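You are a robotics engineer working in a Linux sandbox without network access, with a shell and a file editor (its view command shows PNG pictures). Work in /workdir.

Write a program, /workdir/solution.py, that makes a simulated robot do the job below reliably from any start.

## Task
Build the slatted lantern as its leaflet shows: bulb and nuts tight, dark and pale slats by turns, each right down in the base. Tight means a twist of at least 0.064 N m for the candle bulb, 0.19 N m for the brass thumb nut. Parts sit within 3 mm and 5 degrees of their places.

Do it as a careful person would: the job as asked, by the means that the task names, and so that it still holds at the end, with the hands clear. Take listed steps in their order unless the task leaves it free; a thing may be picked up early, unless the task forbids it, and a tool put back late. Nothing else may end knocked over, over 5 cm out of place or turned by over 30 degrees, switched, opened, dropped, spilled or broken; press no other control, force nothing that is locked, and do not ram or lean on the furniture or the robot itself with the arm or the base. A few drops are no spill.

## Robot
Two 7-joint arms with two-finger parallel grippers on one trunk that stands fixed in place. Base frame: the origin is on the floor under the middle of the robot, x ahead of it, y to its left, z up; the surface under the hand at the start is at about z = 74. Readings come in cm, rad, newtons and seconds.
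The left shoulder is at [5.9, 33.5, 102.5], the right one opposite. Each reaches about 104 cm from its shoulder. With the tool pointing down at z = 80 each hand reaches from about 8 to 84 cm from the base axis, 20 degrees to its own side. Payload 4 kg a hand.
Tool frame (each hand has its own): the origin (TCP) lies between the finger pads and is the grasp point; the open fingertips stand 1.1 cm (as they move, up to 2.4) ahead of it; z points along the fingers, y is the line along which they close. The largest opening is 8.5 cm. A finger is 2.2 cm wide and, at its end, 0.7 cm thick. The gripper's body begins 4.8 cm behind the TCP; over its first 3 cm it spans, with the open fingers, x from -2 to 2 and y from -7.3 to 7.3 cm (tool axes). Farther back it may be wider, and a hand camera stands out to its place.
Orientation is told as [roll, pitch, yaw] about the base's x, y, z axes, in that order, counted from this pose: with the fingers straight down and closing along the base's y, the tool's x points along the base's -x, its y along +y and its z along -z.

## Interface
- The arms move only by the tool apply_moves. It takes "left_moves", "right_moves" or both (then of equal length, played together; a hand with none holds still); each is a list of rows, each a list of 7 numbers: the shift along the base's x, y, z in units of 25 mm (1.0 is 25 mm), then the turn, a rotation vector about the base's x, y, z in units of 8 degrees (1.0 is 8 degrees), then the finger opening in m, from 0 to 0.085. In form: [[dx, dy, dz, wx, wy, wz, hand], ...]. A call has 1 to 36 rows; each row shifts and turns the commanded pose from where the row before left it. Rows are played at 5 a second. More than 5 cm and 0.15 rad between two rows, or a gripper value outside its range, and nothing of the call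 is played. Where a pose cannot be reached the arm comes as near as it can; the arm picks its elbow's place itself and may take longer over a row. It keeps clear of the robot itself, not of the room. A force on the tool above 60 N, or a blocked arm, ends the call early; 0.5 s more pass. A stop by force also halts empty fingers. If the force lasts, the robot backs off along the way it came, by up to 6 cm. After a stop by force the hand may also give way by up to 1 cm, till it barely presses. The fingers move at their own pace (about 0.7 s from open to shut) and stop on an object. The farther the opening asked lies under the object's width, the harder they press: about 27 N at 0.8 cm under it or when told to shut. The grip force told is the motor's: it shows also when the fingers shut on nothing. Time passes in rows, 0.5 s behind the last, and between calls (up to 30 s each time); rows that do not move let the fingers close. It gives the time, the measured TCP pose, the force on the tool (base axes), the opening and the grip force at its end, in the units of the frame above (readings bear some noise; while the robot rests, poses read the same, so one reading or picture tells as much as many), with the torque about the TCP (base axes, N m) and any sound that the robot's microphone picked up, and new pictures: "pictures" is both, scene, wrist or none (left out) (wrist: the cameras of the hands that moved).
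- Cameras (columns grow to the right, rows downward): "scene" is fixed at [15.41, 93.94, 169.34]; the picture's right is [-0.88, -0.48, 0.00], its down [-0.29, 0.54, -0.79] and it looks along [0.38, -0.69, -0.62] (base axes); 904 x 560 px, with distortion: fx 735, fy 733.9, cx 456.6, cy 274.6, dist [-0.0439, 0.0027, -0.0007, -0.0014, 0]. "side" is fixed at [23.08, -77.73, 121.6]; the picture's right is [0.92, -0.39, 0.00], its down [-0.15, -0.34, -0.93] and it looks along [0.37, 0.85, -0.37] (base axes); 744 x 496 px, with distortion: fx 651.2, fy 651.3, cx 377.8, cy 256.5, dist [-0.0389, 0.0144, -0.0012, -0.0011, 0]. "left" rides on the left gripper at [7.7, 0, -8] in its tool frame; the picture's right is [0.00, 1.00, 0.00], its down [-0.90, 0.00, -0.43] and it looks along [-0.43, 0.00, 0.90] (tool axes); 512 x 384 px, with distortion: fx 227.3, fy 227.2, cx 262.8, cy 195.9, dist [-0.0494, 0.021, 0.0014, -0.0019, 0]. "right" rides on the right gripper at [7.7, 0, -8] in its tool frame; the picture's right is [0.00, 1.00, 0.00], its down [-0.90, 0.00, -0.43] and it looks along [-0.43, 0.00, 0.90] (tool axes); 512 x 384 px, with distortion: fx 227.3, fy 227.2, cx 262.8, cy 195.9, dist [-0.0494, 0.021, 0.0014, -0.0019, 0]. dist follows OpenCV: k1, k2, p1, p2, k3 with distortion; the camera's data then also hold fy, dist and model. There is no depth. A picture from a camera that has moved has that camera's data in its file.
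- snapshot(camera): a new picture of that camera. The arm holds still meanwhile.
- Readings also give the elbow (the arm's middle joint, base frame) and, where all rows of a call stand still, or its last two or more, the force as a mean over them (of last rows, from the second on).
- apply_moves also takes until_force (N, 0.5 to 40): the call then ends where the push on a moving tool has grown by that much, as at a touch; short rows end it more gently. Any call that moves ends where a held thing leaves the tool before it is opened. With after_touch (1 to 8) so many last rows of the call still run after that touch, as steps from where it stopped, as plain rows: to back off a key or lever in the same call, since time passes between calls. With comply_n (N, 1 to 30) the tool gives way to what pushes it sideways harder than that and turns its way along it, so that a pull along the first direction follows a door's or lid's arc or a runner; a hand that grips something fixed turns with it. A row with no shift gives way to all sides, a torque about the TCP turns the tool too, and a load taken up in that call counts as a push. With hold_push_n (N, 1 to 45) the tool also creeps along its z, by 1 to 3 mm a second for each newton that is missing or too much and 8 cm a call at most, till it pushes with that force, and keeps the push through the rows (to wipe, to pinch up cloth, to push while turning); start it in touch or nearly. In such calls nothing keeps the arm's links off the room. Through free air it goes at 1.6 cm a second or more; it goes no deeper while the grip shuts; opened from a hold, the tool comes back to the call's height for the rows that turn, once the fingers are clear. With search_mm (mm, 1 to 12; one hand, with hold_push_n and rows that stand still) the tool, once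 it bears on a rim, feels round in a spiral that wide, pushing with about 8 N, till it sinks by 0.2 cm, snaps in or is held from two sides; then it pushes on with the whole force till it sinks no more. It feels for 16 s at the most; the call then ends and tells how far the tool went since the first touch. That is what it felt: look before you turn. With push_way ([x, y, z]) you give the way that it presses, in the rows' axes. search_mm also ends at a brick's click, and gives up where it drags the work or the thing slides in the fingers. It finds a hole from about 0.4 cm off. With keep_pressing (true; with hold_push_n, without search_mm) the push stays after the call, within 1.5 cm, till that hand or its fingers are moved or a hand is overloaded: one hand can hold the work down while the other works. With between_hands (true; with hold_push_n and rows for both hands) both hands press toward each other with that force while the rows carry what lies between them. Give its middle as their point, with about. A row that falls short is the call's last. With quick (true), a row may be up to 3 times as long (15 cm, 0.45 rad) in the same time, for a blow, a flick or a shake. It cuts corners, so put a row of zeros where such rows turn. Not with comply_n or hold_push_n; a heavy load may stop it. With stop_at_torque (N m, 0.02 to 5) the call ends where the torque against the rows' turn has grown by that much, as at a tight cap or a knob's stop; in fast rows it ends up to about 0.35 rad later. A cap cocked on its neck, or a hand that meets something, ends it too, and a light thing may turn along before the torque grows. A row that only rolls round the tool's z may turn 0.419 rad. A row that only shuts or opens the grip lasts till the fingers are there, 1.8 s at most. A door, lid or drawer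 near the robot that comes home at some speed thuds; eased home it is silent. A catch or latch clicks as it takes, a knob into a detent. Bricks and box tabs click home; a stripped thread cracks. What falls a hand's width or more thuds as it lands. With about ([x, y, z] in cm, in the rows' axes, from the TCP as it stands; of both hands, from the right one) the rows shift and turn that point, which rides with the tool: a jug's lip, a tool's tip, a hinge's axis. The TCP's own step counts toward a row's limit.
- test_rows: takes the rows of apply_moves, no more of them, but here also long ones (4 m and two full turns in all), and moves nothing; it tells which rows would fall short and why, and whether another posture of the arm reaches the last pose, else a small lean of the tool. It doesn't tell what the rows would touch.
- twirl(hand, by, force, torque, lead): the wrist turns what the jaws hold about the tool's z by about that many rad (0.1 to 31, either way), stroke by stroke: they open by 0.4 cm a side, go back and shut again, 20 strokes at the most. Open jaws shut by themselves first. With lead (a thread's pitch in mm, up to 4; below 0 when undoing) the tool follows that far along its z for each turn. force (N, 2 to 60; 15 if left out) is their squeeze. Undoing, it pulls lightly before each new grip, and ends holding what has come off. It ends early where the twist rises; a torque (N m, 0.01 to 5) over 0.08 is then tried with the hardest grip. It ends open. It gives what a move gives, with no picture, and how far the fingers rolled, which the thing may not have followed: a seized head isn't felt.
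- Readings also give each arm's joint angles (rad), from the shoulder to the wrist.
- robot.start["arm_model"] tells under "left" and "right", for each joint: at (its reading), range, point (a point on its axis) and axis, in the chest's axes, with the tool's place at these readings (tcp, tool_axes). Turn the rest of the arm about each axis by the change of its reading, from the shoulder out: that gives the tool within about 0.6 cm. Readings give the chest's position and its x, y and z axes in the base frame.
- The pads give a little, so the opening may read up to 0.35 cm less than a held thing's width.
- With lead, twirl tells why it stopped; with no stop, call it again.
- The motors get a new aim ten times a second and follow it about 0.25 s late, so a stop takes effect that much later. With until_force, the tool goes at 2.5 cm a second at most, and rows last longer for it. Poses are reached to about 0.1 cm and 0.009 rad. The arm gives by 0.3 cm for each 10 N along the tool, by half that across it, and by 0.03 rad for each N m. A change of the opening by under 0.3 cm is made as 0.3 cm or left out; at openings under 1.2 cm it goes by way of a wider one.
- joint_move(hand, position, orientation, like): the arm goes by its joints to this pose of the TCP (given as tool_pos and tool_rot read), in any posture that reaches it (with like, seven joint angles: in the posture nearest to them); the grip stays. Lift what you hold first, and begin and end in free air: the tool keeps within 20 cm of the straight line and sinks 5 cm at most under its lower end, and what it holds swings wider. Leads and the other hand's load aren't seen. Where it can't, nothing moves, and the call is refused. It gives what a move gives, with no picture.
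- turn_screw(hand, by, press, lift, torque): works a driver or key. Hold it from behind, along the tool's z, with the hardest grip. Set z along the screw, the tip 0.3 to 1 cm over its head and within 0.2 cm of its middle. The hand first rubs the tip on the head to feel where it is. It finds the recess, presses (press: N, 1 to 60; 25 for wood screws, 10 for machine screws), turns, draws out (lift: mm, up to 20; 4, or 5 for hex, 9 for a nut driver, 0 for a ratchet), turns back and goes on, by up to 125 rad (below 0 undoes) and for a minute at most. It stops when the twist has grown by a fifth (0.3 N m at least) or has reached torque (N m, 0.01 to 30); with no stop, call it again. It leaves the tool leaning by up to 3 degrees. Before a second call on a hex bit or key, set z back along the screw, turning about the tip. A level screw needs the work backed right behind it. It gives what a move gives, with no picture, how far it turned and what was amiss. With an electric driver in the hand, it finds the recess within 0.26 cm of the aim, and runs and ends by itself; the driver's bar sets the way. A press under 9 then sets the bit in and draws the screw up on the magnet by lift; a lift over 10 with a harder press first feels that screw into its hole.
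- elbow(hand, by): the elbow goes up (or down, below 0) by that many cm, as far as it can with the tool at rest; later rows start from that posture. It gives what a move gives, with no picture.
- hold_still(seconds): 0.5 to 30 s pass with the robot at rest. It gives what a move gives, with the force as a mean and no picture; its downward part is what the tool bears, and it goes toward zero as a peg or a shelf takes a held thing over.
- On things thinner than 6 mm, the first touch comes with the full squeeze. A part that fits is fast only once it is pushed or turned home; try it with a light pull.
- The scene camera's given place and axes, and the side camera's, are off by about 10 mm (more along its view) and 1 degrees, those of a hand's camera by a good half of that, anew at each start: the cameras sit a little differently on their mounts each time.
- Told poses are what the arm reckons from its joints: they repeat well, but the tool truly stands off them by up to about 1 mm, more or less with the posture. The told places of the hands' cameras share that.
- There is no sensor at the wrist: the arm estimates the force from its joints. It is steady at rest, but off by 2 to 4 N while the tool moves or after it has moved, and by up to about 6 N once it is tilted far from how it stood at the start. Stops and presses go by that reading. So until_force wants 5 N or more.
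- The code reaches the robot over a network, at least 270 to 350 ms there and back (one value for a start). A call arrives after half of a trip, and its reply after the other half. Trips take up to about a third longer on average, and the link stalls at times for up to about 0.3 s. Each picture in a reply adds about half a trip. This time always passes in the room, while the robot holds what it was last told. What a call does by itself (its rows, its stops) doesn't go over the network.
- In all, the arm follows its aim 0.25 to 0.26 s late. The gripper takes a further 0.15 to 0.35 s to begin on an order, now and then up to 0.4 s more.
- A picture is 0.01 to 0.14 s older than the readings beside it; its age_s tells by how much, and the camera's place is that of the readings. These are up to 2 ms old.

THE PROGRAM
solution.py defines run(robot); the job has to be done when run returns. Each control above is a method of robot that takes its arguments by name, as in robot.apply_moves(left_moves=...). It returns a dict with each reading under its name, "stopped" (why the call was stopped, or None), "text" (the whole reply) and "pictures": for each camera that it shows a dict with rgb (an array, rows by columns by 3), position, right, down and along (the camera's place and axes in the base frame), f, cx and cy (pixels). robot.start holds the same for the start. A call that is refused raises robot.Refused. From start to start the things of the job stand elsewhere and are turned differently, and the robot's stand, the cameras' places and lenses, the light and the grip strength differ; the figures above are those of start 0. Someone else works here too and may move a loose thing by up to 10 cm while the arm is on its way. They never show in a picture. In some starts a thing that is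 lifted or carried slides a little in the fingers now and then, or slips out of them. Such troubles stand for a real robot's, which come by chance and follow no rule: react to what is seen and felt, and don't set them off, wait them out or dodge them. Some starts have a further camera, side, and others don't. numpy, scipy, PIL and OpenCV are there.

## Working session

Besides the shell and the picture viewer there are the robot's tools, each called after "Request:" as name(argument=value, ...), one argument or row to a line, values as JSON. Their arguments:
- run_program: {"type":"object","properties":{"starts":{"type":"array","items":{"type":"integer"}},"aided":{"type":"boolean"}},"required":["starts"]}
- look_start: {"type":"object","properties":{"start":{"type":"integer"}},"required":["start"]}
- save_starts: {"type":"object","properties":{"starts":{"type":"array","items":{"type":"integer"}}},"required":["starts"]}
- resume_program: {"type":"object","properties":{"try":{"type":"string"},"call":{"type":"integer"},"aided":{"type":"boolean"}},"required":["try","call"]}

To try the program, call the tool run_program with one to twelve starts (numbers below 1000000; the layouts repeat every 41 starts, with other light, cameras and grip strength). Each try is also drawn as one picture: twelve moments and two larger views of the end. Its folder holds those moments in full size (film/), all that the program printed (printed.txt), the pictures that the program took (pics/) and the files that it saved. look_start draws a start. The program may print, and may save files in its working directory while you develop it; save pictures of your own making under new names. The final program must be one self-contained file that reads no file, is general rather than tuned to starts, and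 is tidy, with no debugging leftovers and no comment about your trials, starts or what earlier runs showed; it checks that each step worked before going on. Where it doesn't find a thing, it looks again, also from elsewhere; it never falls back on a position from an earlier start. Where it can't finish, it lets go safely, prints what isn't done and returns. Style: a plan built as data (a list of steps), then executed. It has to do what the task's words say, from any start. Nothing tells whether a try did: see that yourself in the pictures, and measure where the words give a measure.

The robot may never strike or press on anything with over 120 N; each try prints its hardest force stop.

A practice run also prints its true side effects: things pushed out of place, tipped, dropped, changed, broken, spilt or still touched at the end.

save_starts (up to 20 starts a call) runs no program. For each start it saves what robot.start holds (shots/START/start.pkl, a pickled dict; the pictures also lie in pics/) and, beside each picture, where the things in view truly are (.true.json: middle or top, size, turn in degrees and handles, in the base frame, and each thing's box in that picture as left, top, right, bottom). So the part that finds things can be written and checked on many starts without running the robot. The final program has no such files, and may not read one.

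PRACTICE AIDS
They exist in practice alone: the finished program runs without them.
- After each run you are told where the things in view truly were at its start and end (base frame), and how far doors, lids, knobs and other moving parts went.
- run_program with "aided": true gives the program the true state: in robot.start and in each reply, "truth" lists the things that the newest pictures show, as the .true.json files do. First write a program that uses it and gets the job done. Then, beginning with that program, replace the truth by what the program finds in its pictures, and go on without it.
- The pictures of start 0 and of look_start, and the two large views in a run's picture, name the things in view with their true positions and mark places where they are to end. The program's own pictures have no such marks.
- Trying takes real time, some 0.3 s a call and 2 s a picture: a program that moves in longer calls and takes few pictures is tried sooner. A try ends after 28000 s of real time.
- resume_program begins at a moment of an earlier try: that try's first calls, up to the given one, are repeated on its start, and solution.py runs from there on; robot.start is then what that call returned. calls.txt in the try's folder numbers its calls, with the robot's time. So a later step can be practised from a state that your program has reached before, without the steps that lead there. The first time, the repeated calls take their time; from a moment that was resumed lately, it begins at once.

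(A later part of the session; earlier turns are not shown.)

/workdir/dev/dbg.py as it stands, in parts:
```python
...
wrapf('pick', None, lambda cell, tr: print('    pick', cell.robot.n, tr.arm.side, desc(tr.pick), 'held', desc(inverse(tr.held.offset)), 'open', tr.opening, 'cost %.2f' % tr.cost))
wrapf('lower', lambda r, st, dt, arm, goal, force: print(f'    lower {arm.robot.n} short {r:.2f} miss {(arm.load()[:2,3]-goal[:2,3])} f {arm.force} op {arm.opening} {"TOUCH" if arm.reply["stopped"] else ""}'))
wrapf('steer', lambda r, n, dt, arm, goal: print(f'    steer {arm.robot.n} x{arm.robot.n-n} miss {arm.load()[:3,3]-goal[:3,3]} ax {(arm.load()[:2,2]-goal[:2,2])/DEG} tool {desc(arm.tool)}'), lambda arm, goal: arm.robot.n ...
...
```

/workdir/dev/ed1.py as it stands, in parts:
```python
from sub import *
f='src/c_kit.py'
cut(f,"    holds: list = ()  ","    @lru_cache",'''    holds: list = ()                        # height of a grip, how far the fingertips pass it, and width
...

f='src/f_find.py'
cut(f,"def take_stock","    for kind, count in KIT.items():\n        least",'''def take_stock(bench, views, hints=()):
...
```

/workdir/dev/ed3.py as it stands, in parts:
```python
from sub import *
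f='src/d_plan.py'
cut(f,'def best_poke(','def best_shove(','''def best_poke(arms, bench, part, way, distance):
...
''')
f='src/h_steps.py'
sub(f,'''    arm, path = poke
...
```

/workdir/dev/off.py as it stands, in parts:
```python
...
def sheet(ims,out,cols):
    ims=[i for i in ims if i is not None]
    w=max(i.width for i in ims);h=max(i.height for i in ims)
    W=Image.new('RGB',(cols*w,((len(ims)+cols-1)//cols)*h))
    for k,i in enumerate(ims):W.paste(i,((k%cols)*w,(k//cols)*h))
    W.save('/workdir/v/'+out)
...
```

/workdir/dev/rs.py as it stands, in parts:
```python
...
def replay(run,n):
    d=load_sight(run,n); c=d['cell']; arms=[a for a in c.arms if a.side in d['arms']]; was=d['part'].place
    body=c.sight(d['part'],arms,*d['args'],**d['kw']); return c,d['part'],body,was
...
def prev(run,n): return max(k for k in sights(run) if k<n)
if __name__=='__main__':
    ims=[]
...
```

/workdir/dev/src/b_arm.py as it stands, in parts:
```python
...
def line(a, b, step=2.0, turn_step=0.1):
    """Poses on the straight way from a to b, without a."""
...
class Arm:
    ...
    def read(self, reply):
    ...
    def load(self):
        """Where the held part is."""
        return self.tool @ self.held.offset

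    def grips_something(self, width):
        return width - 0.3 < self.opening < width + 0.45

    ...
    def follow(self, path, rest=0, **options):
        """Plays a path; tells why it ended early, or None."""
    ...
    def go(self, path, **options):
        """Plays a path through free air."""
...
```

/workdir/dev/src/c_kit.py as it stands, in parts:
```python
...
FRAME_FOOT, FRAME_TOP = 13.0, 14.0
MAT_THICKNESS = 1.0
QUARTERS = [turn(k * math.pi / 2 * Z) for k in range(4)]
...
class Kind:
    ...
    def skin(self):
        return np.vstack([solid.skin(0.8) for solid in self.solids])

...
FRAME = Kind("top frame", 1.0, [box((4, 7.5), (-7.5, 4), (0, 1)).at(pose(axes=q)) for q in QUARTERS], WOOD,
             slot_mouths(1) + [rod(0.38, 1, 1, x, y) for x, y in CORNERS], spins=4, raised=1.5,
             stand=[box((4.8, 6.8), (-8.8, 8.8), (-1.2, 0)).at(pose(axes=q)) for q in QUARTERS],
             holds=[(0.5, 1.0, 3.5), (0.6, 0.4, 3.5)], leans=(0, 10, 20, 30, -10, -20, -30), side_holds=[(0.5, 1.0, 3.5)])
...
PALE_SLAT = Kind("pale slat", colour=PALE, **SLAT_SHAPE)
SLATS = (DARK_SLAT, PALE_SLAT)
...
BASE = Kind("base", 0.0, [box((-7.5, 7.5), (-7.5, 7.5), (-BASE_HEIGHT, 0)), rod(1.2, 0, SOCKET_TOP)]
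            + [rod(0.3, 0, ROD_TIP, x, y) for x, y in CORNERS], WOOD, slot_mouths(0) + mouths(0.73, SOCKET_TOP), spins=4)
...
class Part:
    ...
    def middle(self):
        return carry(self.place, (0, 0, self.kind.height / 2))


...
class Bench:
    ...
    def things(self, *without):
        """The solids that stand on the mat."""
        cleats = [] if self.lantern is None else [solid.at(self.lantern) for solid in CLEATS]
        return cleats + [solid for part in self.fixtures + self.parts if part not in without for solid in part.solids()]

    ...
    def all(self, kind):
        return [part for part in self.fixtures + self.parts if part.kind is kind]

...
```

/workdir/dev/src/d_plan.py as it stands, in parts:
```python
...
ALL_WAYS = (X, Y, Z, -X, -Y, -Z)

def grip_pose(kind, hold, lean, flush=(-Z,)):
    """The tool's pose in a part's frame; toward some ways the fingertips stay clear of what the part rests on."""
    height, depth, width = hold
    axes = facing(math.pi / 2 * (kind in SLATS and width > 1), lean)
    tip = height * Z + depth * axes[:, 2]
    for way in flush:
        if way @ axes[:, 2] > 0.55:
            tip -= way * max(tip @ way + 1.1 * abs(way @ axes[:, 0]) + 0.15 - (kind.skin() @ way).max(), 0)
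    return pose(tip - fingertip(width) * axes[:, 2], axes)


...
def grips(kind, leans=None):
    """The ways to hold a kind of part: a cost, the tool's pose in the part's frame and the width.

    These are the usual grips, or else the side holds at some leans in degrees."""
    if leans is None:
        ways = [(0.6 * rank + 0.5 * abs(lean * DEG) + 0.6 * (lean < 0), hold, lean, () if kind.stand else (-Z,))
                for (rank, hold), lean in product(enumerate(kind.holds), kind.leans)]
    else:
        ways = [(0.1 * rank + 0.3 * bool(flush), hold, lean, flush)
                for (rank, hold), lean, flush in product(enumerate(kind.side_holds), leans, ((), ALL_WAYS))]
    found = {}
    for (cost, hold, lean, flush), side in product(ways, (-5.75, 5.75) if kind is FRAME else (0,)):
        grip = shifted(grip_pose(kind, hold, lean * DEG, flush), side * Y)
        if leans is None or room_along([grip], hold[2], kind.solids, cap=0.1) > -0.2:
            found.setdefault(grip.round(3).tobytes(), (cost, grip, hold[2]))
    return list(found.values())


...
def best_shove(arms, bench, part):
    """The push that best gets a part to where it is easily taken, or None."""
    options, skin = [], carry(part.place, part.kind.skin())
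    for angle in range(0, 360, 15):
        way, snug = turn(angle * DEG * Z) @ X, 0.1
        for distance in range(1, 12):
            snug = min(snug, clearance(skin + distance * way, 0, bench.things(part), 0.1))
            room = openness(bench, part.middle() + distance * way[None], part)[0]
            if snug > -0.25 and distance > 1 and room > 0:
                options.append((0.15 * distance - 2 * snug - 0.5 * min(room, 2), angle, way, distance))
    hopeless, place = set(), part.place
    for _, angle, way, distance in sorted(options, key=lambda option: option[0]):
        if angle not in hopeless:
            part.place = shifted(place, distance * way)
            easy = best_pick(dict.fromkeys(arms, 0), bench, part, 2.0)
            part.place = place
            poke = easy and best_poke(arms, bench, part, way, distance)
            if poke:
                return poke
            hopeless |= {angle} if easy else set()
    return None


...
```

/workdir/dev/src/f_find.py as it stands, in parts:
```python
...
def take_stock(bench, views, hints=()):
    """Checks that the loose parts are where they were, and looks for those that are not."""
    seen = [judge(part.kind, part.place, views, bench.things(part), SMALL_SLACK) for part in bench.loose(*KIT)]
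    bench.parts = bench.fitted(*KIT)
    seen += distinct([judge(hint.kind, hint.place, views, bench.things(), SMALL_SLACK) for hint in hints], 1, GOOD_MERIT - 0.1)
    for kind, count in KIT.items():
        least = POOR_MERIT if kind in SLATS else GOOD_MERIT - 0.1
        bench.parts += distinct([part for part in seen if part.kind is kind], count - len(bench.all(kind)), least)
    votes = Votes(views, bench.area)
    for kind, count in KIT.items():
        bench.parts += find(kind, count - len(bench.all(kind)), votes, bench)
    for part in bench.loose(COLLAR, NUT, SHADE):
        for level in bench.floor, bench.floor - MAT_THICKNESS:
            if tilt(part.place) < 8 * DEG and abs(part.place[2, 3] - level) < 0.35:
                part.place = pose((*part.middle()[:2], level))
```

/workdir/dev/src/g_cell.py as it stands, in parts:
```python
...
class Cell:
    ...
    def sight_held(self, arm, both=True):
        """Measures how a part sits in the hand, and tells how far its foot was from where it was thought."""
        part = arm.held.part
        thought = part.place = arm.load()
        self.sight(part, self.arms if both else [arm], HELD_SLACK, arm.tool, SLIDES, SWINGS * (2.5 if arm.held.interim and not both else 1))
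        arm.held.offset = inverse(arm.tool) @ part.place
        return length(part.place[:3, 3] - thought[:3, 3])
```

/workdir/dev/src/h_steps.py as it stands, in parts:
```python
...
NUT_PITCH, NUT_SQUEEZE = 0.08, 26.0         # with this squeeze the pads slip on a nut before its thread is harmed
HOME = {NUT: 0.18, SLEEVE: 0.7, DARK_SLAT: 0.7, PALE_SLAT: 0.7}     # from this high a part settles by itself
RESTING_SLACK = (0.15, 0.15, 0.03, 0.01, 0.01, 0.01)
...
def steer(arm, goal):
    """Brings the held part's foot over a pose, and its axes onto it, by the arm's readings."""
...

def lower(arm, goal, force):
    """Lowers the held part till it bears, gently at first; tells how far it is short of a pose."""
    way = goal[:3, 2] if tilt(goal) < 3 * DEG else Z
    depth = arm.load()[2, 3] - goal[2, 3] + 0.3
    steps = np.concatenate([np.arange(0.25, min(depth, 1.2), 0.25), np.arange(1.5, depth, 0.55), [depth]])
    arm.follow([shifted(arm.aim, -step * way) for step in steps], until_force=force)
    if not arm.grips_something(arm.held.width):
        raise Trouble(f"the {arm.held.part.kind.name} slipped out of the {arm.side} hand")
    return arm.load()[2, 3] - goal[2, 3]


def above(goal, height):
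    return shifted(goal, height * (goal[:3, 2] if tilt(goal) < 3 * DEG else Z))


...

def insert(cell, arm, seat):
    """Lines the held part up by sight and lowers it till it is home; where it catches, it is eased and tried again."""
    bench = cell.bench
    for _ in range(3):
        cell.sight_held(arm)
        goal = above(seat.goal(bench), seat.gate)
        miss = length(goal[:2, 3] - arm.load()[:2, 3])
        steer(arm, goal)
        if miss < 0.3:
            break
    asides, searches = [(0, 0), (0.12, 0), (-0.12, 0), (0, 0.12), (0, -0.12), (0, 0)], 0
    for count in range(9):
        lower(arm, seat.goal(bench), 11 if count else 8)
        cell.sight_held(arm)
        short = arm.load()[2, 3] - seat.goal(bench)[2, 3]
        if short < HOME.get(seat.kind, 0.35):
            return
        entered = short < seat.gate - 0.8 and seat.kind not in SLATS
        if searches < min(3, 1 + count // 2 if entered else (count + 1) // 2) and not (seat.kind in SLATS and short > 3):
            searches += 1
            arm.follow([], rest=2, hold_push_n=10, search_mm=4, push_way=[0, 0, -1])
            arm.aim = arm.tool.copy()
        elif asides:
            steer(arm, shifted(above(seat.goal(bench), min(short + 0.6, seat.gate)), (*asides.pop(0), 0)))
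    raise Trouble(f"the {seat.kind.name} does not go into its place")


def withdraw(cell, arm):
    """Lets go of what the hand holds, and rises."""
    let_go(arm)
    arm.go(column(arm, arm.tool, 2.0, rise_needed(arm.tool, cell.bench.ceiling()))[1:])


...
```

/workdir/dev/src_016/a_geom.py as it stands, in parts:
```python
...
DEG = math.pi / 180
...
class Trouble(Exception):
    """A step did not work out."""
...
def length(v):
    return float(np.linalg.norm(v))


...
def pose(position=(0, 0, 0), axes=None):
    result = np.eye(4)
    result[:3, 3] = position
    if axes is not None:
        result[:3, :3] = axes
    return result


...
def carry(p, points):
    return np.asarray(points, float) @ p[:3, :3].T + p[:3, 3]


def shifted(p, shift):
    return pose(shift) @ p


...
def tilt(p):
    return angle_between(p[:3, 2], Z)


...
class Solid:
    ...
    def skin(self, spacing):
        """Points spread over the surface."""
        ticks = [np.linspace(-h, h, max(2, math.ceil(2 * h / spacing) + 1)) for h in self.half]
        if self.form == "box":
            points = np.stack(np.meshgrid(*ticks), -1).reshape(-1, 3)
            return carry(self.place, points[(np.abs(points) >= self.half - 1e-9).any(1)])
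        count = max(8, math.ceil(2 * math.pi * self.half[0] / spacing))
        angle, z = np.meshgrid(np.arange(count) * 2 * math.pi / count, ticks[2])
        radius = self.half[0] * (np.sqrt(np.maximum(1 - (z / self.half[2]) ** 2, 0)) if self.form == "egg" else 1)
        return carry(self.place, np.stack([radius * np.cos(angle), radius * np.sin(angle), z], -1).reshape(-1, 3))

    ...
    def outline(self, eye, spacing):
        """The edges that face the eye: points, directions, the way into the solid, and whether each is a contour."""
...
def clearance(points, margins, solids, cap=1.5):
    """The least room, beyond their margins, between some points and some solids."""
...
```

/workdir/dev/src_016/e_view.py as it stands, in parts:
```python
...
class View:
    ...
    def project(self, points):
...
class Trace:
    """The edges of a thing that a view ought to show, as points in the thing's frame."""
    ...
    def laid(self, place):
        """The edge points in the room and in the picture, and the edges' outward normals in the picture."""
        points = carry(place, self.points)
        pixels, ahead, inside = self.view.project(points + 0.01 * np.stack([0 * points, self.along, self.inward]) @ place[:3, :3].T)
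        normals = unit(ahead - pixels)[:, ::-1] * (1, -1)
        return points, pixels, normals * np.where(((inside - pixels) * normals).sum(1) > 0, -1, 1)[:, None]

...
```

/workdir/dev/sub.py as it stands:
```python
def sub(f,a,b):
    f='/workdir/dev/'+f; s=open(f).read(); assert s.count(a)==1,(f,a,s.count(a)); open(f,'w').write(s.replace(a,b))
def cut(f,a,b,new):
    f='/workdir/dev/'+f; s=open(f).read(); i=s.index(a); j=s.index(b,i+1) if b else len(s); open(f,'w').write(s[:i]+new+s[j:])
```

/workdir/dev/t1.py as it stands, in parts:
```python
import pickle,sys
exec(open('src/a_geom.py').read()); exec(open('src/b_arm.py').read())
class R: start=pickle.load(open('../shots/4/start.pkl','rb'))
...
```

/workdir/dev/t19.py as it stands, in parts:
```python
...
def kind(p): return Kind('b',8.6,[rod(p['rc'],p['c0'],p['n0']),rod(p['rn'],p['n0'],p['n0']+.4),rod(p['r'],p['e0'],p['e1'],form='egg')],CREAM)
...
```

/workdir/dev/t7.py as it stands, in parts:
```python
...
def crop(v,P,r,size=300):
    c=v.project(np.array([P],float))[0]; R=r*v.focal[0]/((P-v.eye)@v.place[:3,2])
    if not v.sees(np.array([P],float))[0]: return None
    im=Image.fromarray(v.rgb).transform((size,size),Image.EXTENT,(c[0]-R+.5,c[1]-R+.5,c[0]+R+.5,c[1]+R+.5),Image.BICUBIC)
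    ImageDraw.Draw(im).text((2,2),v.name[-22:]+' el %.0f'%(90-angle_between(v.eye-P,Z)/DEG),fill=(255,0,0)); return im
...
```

```bash
cd /workdir/dev; export OMP_NUM_THREADS=1; cat > t45.py <<'E'
exec(open('rs.py').read().split("if __name__")[0])
ims=[]
for n in map(int,sys.argv[2:]):
    run=sys.argv[1]; c,part,body,was=replay(run,prev(run,n)); fr=c.bench.all(FRAME)[0]
    pt=carry(c.bench.lantern,(5.8,1.9,float(os.environ.get('H',14))))
    for v in body.views:
        cc=v.project(pt[None])[0]; w=3.2*v.focal[0]/length(v.eye-pt); lo=np.round(cc-w).astype(int); W=int(2*w); S=310; z=S/W
        for over in 0,1:
            im=Image.fromarray(v.rgb).crop((*lo,*(lo+W))).resize((S,S),Image.BICUBIC); dr=ImageDraw.Draw(im)
            for q,col in ((part,(255,0,0)),(fr,(0,255,0)),(c.bench.all(BASE)[0],(0,0,255))) if over else ():
                t=Trace(q.kind,q.place,v,c.bench.things(q),1.5)
                for p in (t.laid(q.place)[1]+.5-lo)*z: dr.rectangle([p[0]-.4,p[1]-.4,p[0]+.4,p[1]+.4],fill=col)
            dr.text((3,3),str(n),fill=(255,255,0)); ims.append(im)
sheet(ims,'a.png',4)
E
python t45.py 020_start121 762 767 799 818
```

```text
(no output)
```

View /workdir/v/a.png

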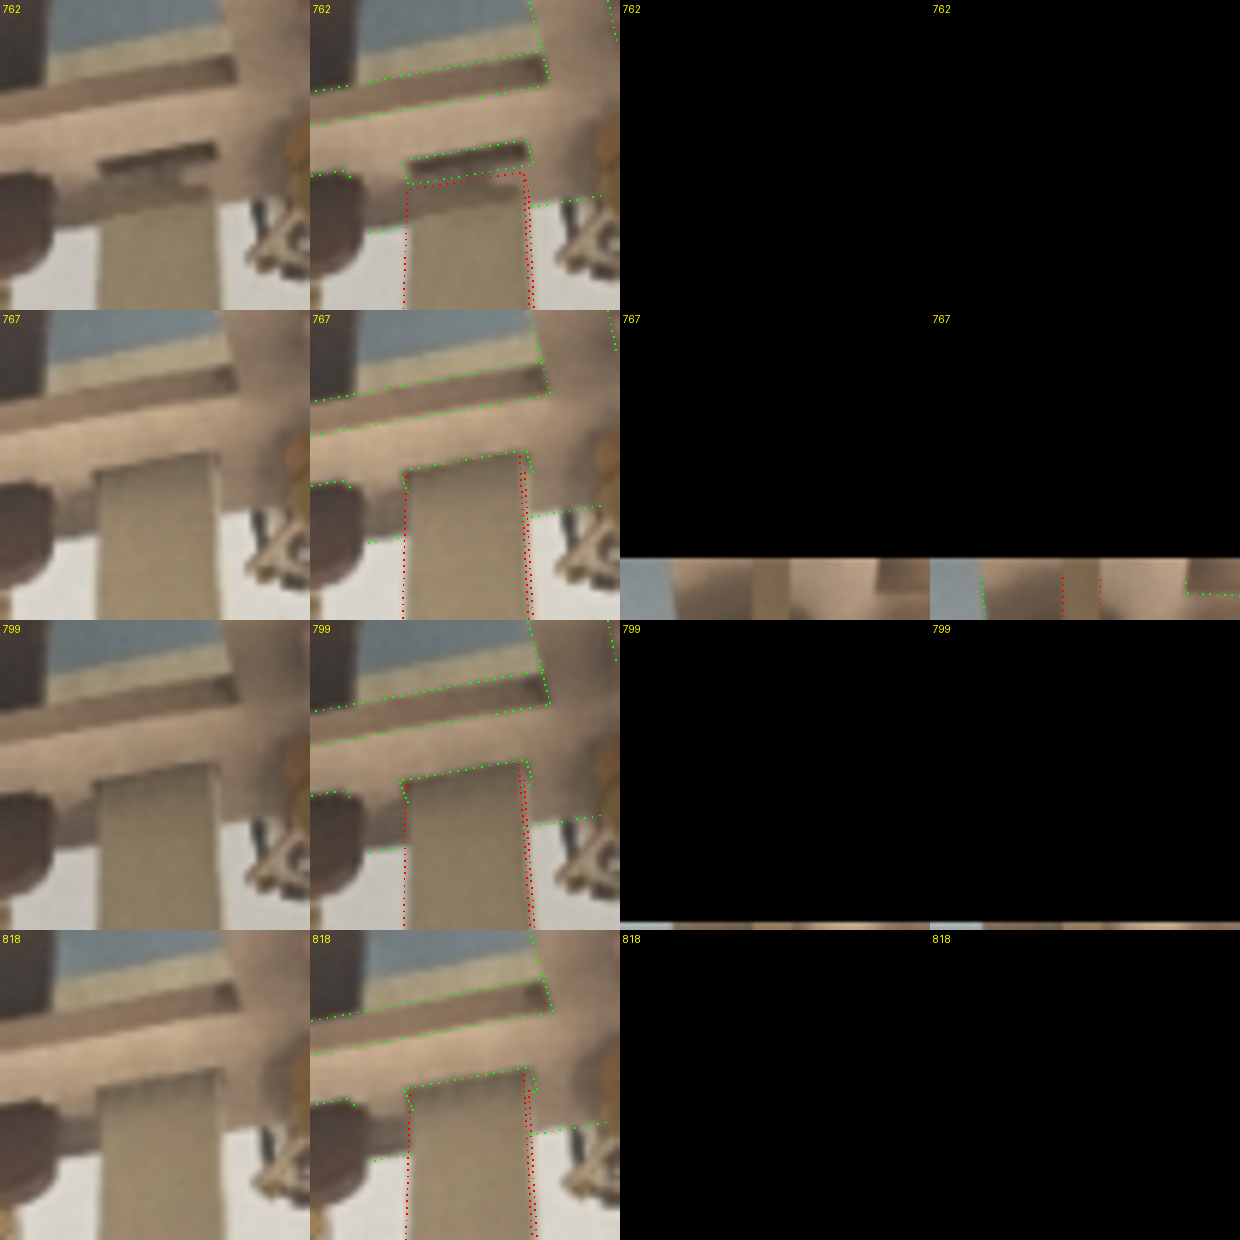

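```bash
cd /workdir/dev; export OMP_NUM_THREADS=1; cp -r src src_020; cat sub.py; cat > e1.py <<'E'
from sub import *
sub('src/c_kit.py','MAT_THICKNESS = 1.0','MAT_THICKNESS = 1.1')
sub('src/a_geom.py','count = max(8, math.ceil(2 * math.pi * self.half[0] / spacing))','count = 4 * max(2, math.ceil(math.pi / 2 * self.half[0] / spacing))')
sub('src/d_plan.py','def grip_pose(kind, hold, lean, flush=(-Z,)):','def grip_pose(kind, hold, lean, flush=(-Z,), steep=0.55):')
sub('src/d_plan.py','''toward some ways the fingertips stay clear of what the part rests on."""''','''along the ways that they point steeply, the fingertips stay within its outline."""''')
sub('src/d_plan.py','if way @ axes[:, 2] > 0.55:','if way @ axes[:, 2] > steep:')
sub('src/d_plan.py',"hold, lean, () if kind.stand else (-Z,))","hold, lean, () if kind.stand else (-Z,), 0.55)")
sub('src/d_plan.py','''        ways = [(0.1 * rank + 0.3 * bool(flush), hold, lean, flush)
                for (rank, hold), lean, flush in product(enumerate(kind.side_holds), leans, ((), ALL_WAYS))]''','''        ways = [(0.1 * rank + cost, hold, lean, ALL_WAYS, steep)
                for (rank, hold), lean, (cost, steep) in product(enumerate(kind.side_holds), leans, ((0, 2), (0.3, 0.55), (0.5, 0.45)))]''')
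sub('src/d_plan.py','for (cost, hold, lean, flush), side in','for (cost, hold, lean, flush, steep), side in')
sub('src/d_plan.py','grip_pose(kind, hold, lean * DEG, flush), side','grip_pose(kind, hold, lean * DEG, flush, steep), side')
sub('src/d_plan.py','clearance(skin + distance * way, 0, bench.things(part), 0.1))','clearance(skin + distance * way, 0, [bench.mat, *bench.things(part)], 0.1))')
sub('src/f_find.py','''                part.place = pose((*part.middle()[:2], level))''','''                part.place = pose((*part.middle()[:2], level))
        sunk = -clearance(carry(part.place, part.kind.skin()), 0, [bench.surroundings[0]], 0)
        part.place = shifted(part.place, sunk * Z)''')
# insertion
cut('src/h_steps.py','def lower(arm','def above(','''def lower(arm, goal, force):
    """Lowers the held part toward a pose till it bears, gently at first and wherever it may catch."""
    way, rims = goal[:3, 2] if tilt(goal) < 3 * DEG else Z, RIMS.get(arm.held.part.kind, ())
    height, steps = arm.load()[2, 3] - goal[2, 3], [0.0]
    while steps[-1] < height + 0.3:
        pace = 0.1 if any(-0.6 < height - steps[-1] - rim < 0.6 for rim in rims) else 0.25 if steps[-1] < 1.2 else 0.55
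        steps.append(min(steps[-1] + pace, height + 0.3))
    arm.follow([shifted(arm.aim, -step * way) for step in steps], until_force=force)
    if not arm.grips_something(arm.held.width):
        raise Trouble(f"the {arm.held.part.kind.name} slipped out of the {arm.side} hand")


''')
cut('src/h_steps.py','def insert(cell','def withdraw(','''def line_up(cell, arm, seat, aside=(0, 0)):
    """Steers the held part by sight to the gate above its seat."""
    for _ in range(3):
        cell.sight_held(arm)
        goal = shifted(above(seat.goal(cell.bench), seat.gate), (*aside, 0))
        miss = length(goal[:2, 3] - arm.load()[:2, 3])
        steer(arm, goal)
        if miss < 0.3:
            break


def insert(cell, arm, seat):
    """Lines the held part up and lowers it till it is home; where it catches, it is eased and tried again."""
    bench, searches = cell.bench, 0
    asides = [(seat.goal(bench)[:3, :3] @ way)[:2] * 0.12 for way in (0 * X, X, -X, Y, -Y, 0 * X)]
    line_up(cell, arm, seat)
    for count in range(9):
        lower(arm, seat.goal(bench), 11 if count else 8)
        cell.sight_held(arm)
        short = arm.load()[2, 3] - seat.goal(bench)[2, 3]
        if short < HOME.get(seat.kind, 0.35):
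            return
        if seat.kind not in SLATS and searches < min(3, 1 + count // 2 if short < seat.gate - 0.8 else (count + 1) // 2):
            searches += 1
            arm.follow([], rest=2, hold_push_n=10, search_mm=4, push_way=[0, 0, -1])
            arm.aim = arm.tool.copy()
        elif not asides:
            break
        elif seat.kind in SLATS:
            arm.go(line(arm.tool, shifted(arm.tool, (seat.gate - short) * Z)))
            line_up(cell, arm, seat, asides.pop(0))
        else:
            steer(arm, shifted(above(seat.goal(bench), min(short + 0.6, seat.gate)), (*asides.pop(0), 0)))
    raise Trouble(f"the {seat.kind.name} does not go into its place")


''')
sub('src/h_steps.py','DARK_SLAT: 0.7, PALE_SLAT: 0.7}     # from this high a part settles by itself','DARK_SLAT: 0.9, PALE_SLAT: 0.9}     # from this high a part settles by itself\nRIMS = dict.fromkeys(SLATS, (1.5, 15.5))    # at these heights above its seat a slat enters a slot')
sub('dbg.py',"short {r:.2f} miss","short {arm.load()[2,3]-goal[2,3]:.2f} miss")
E
python e1.py; grep -n "clearance" src/a_geom.py; sed -n '/^def clearance/,$p' src/a_geom.py
```

```text
def sub(f,a,b):
    f='/workdir/dev/'+f; s=open(f).read(); assert s.count(a)==1,(f,a,s.count(a)); open(f,'w').write(s.replace(a,b))
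def cut(f,a,b,new):
    f='/workdir/dev/'+f; s=open(f).read(); i=s.index(a); j=s.index(b,i+1) if b else len(s); open(f,'w').write(s[:i]+new+s[j:])
213:def clearance(points, margins, solids, cap=1.5):
def clearance(points, margins, solids, cap=1.5):
    """The least room, beyond their margins, between some points and some solids."""
    points = points.reshape(-1, 3)
    margins = np.resize(margins, len(points))
    reach = cap + margins.max()
    low, high = points.min(0) - reach, points.max(0) + reach
    least = cap
    for solid in solids:
        a, b = solid.extent()
        if (a > high).any() or (b < low).any():
            continue
        near = ((points > a - reach) & (points < b + reach)).all(1)
        if near.any():
            least = min(least, (solid.distance(points[near]) - margins[near]).min())
    return least
```

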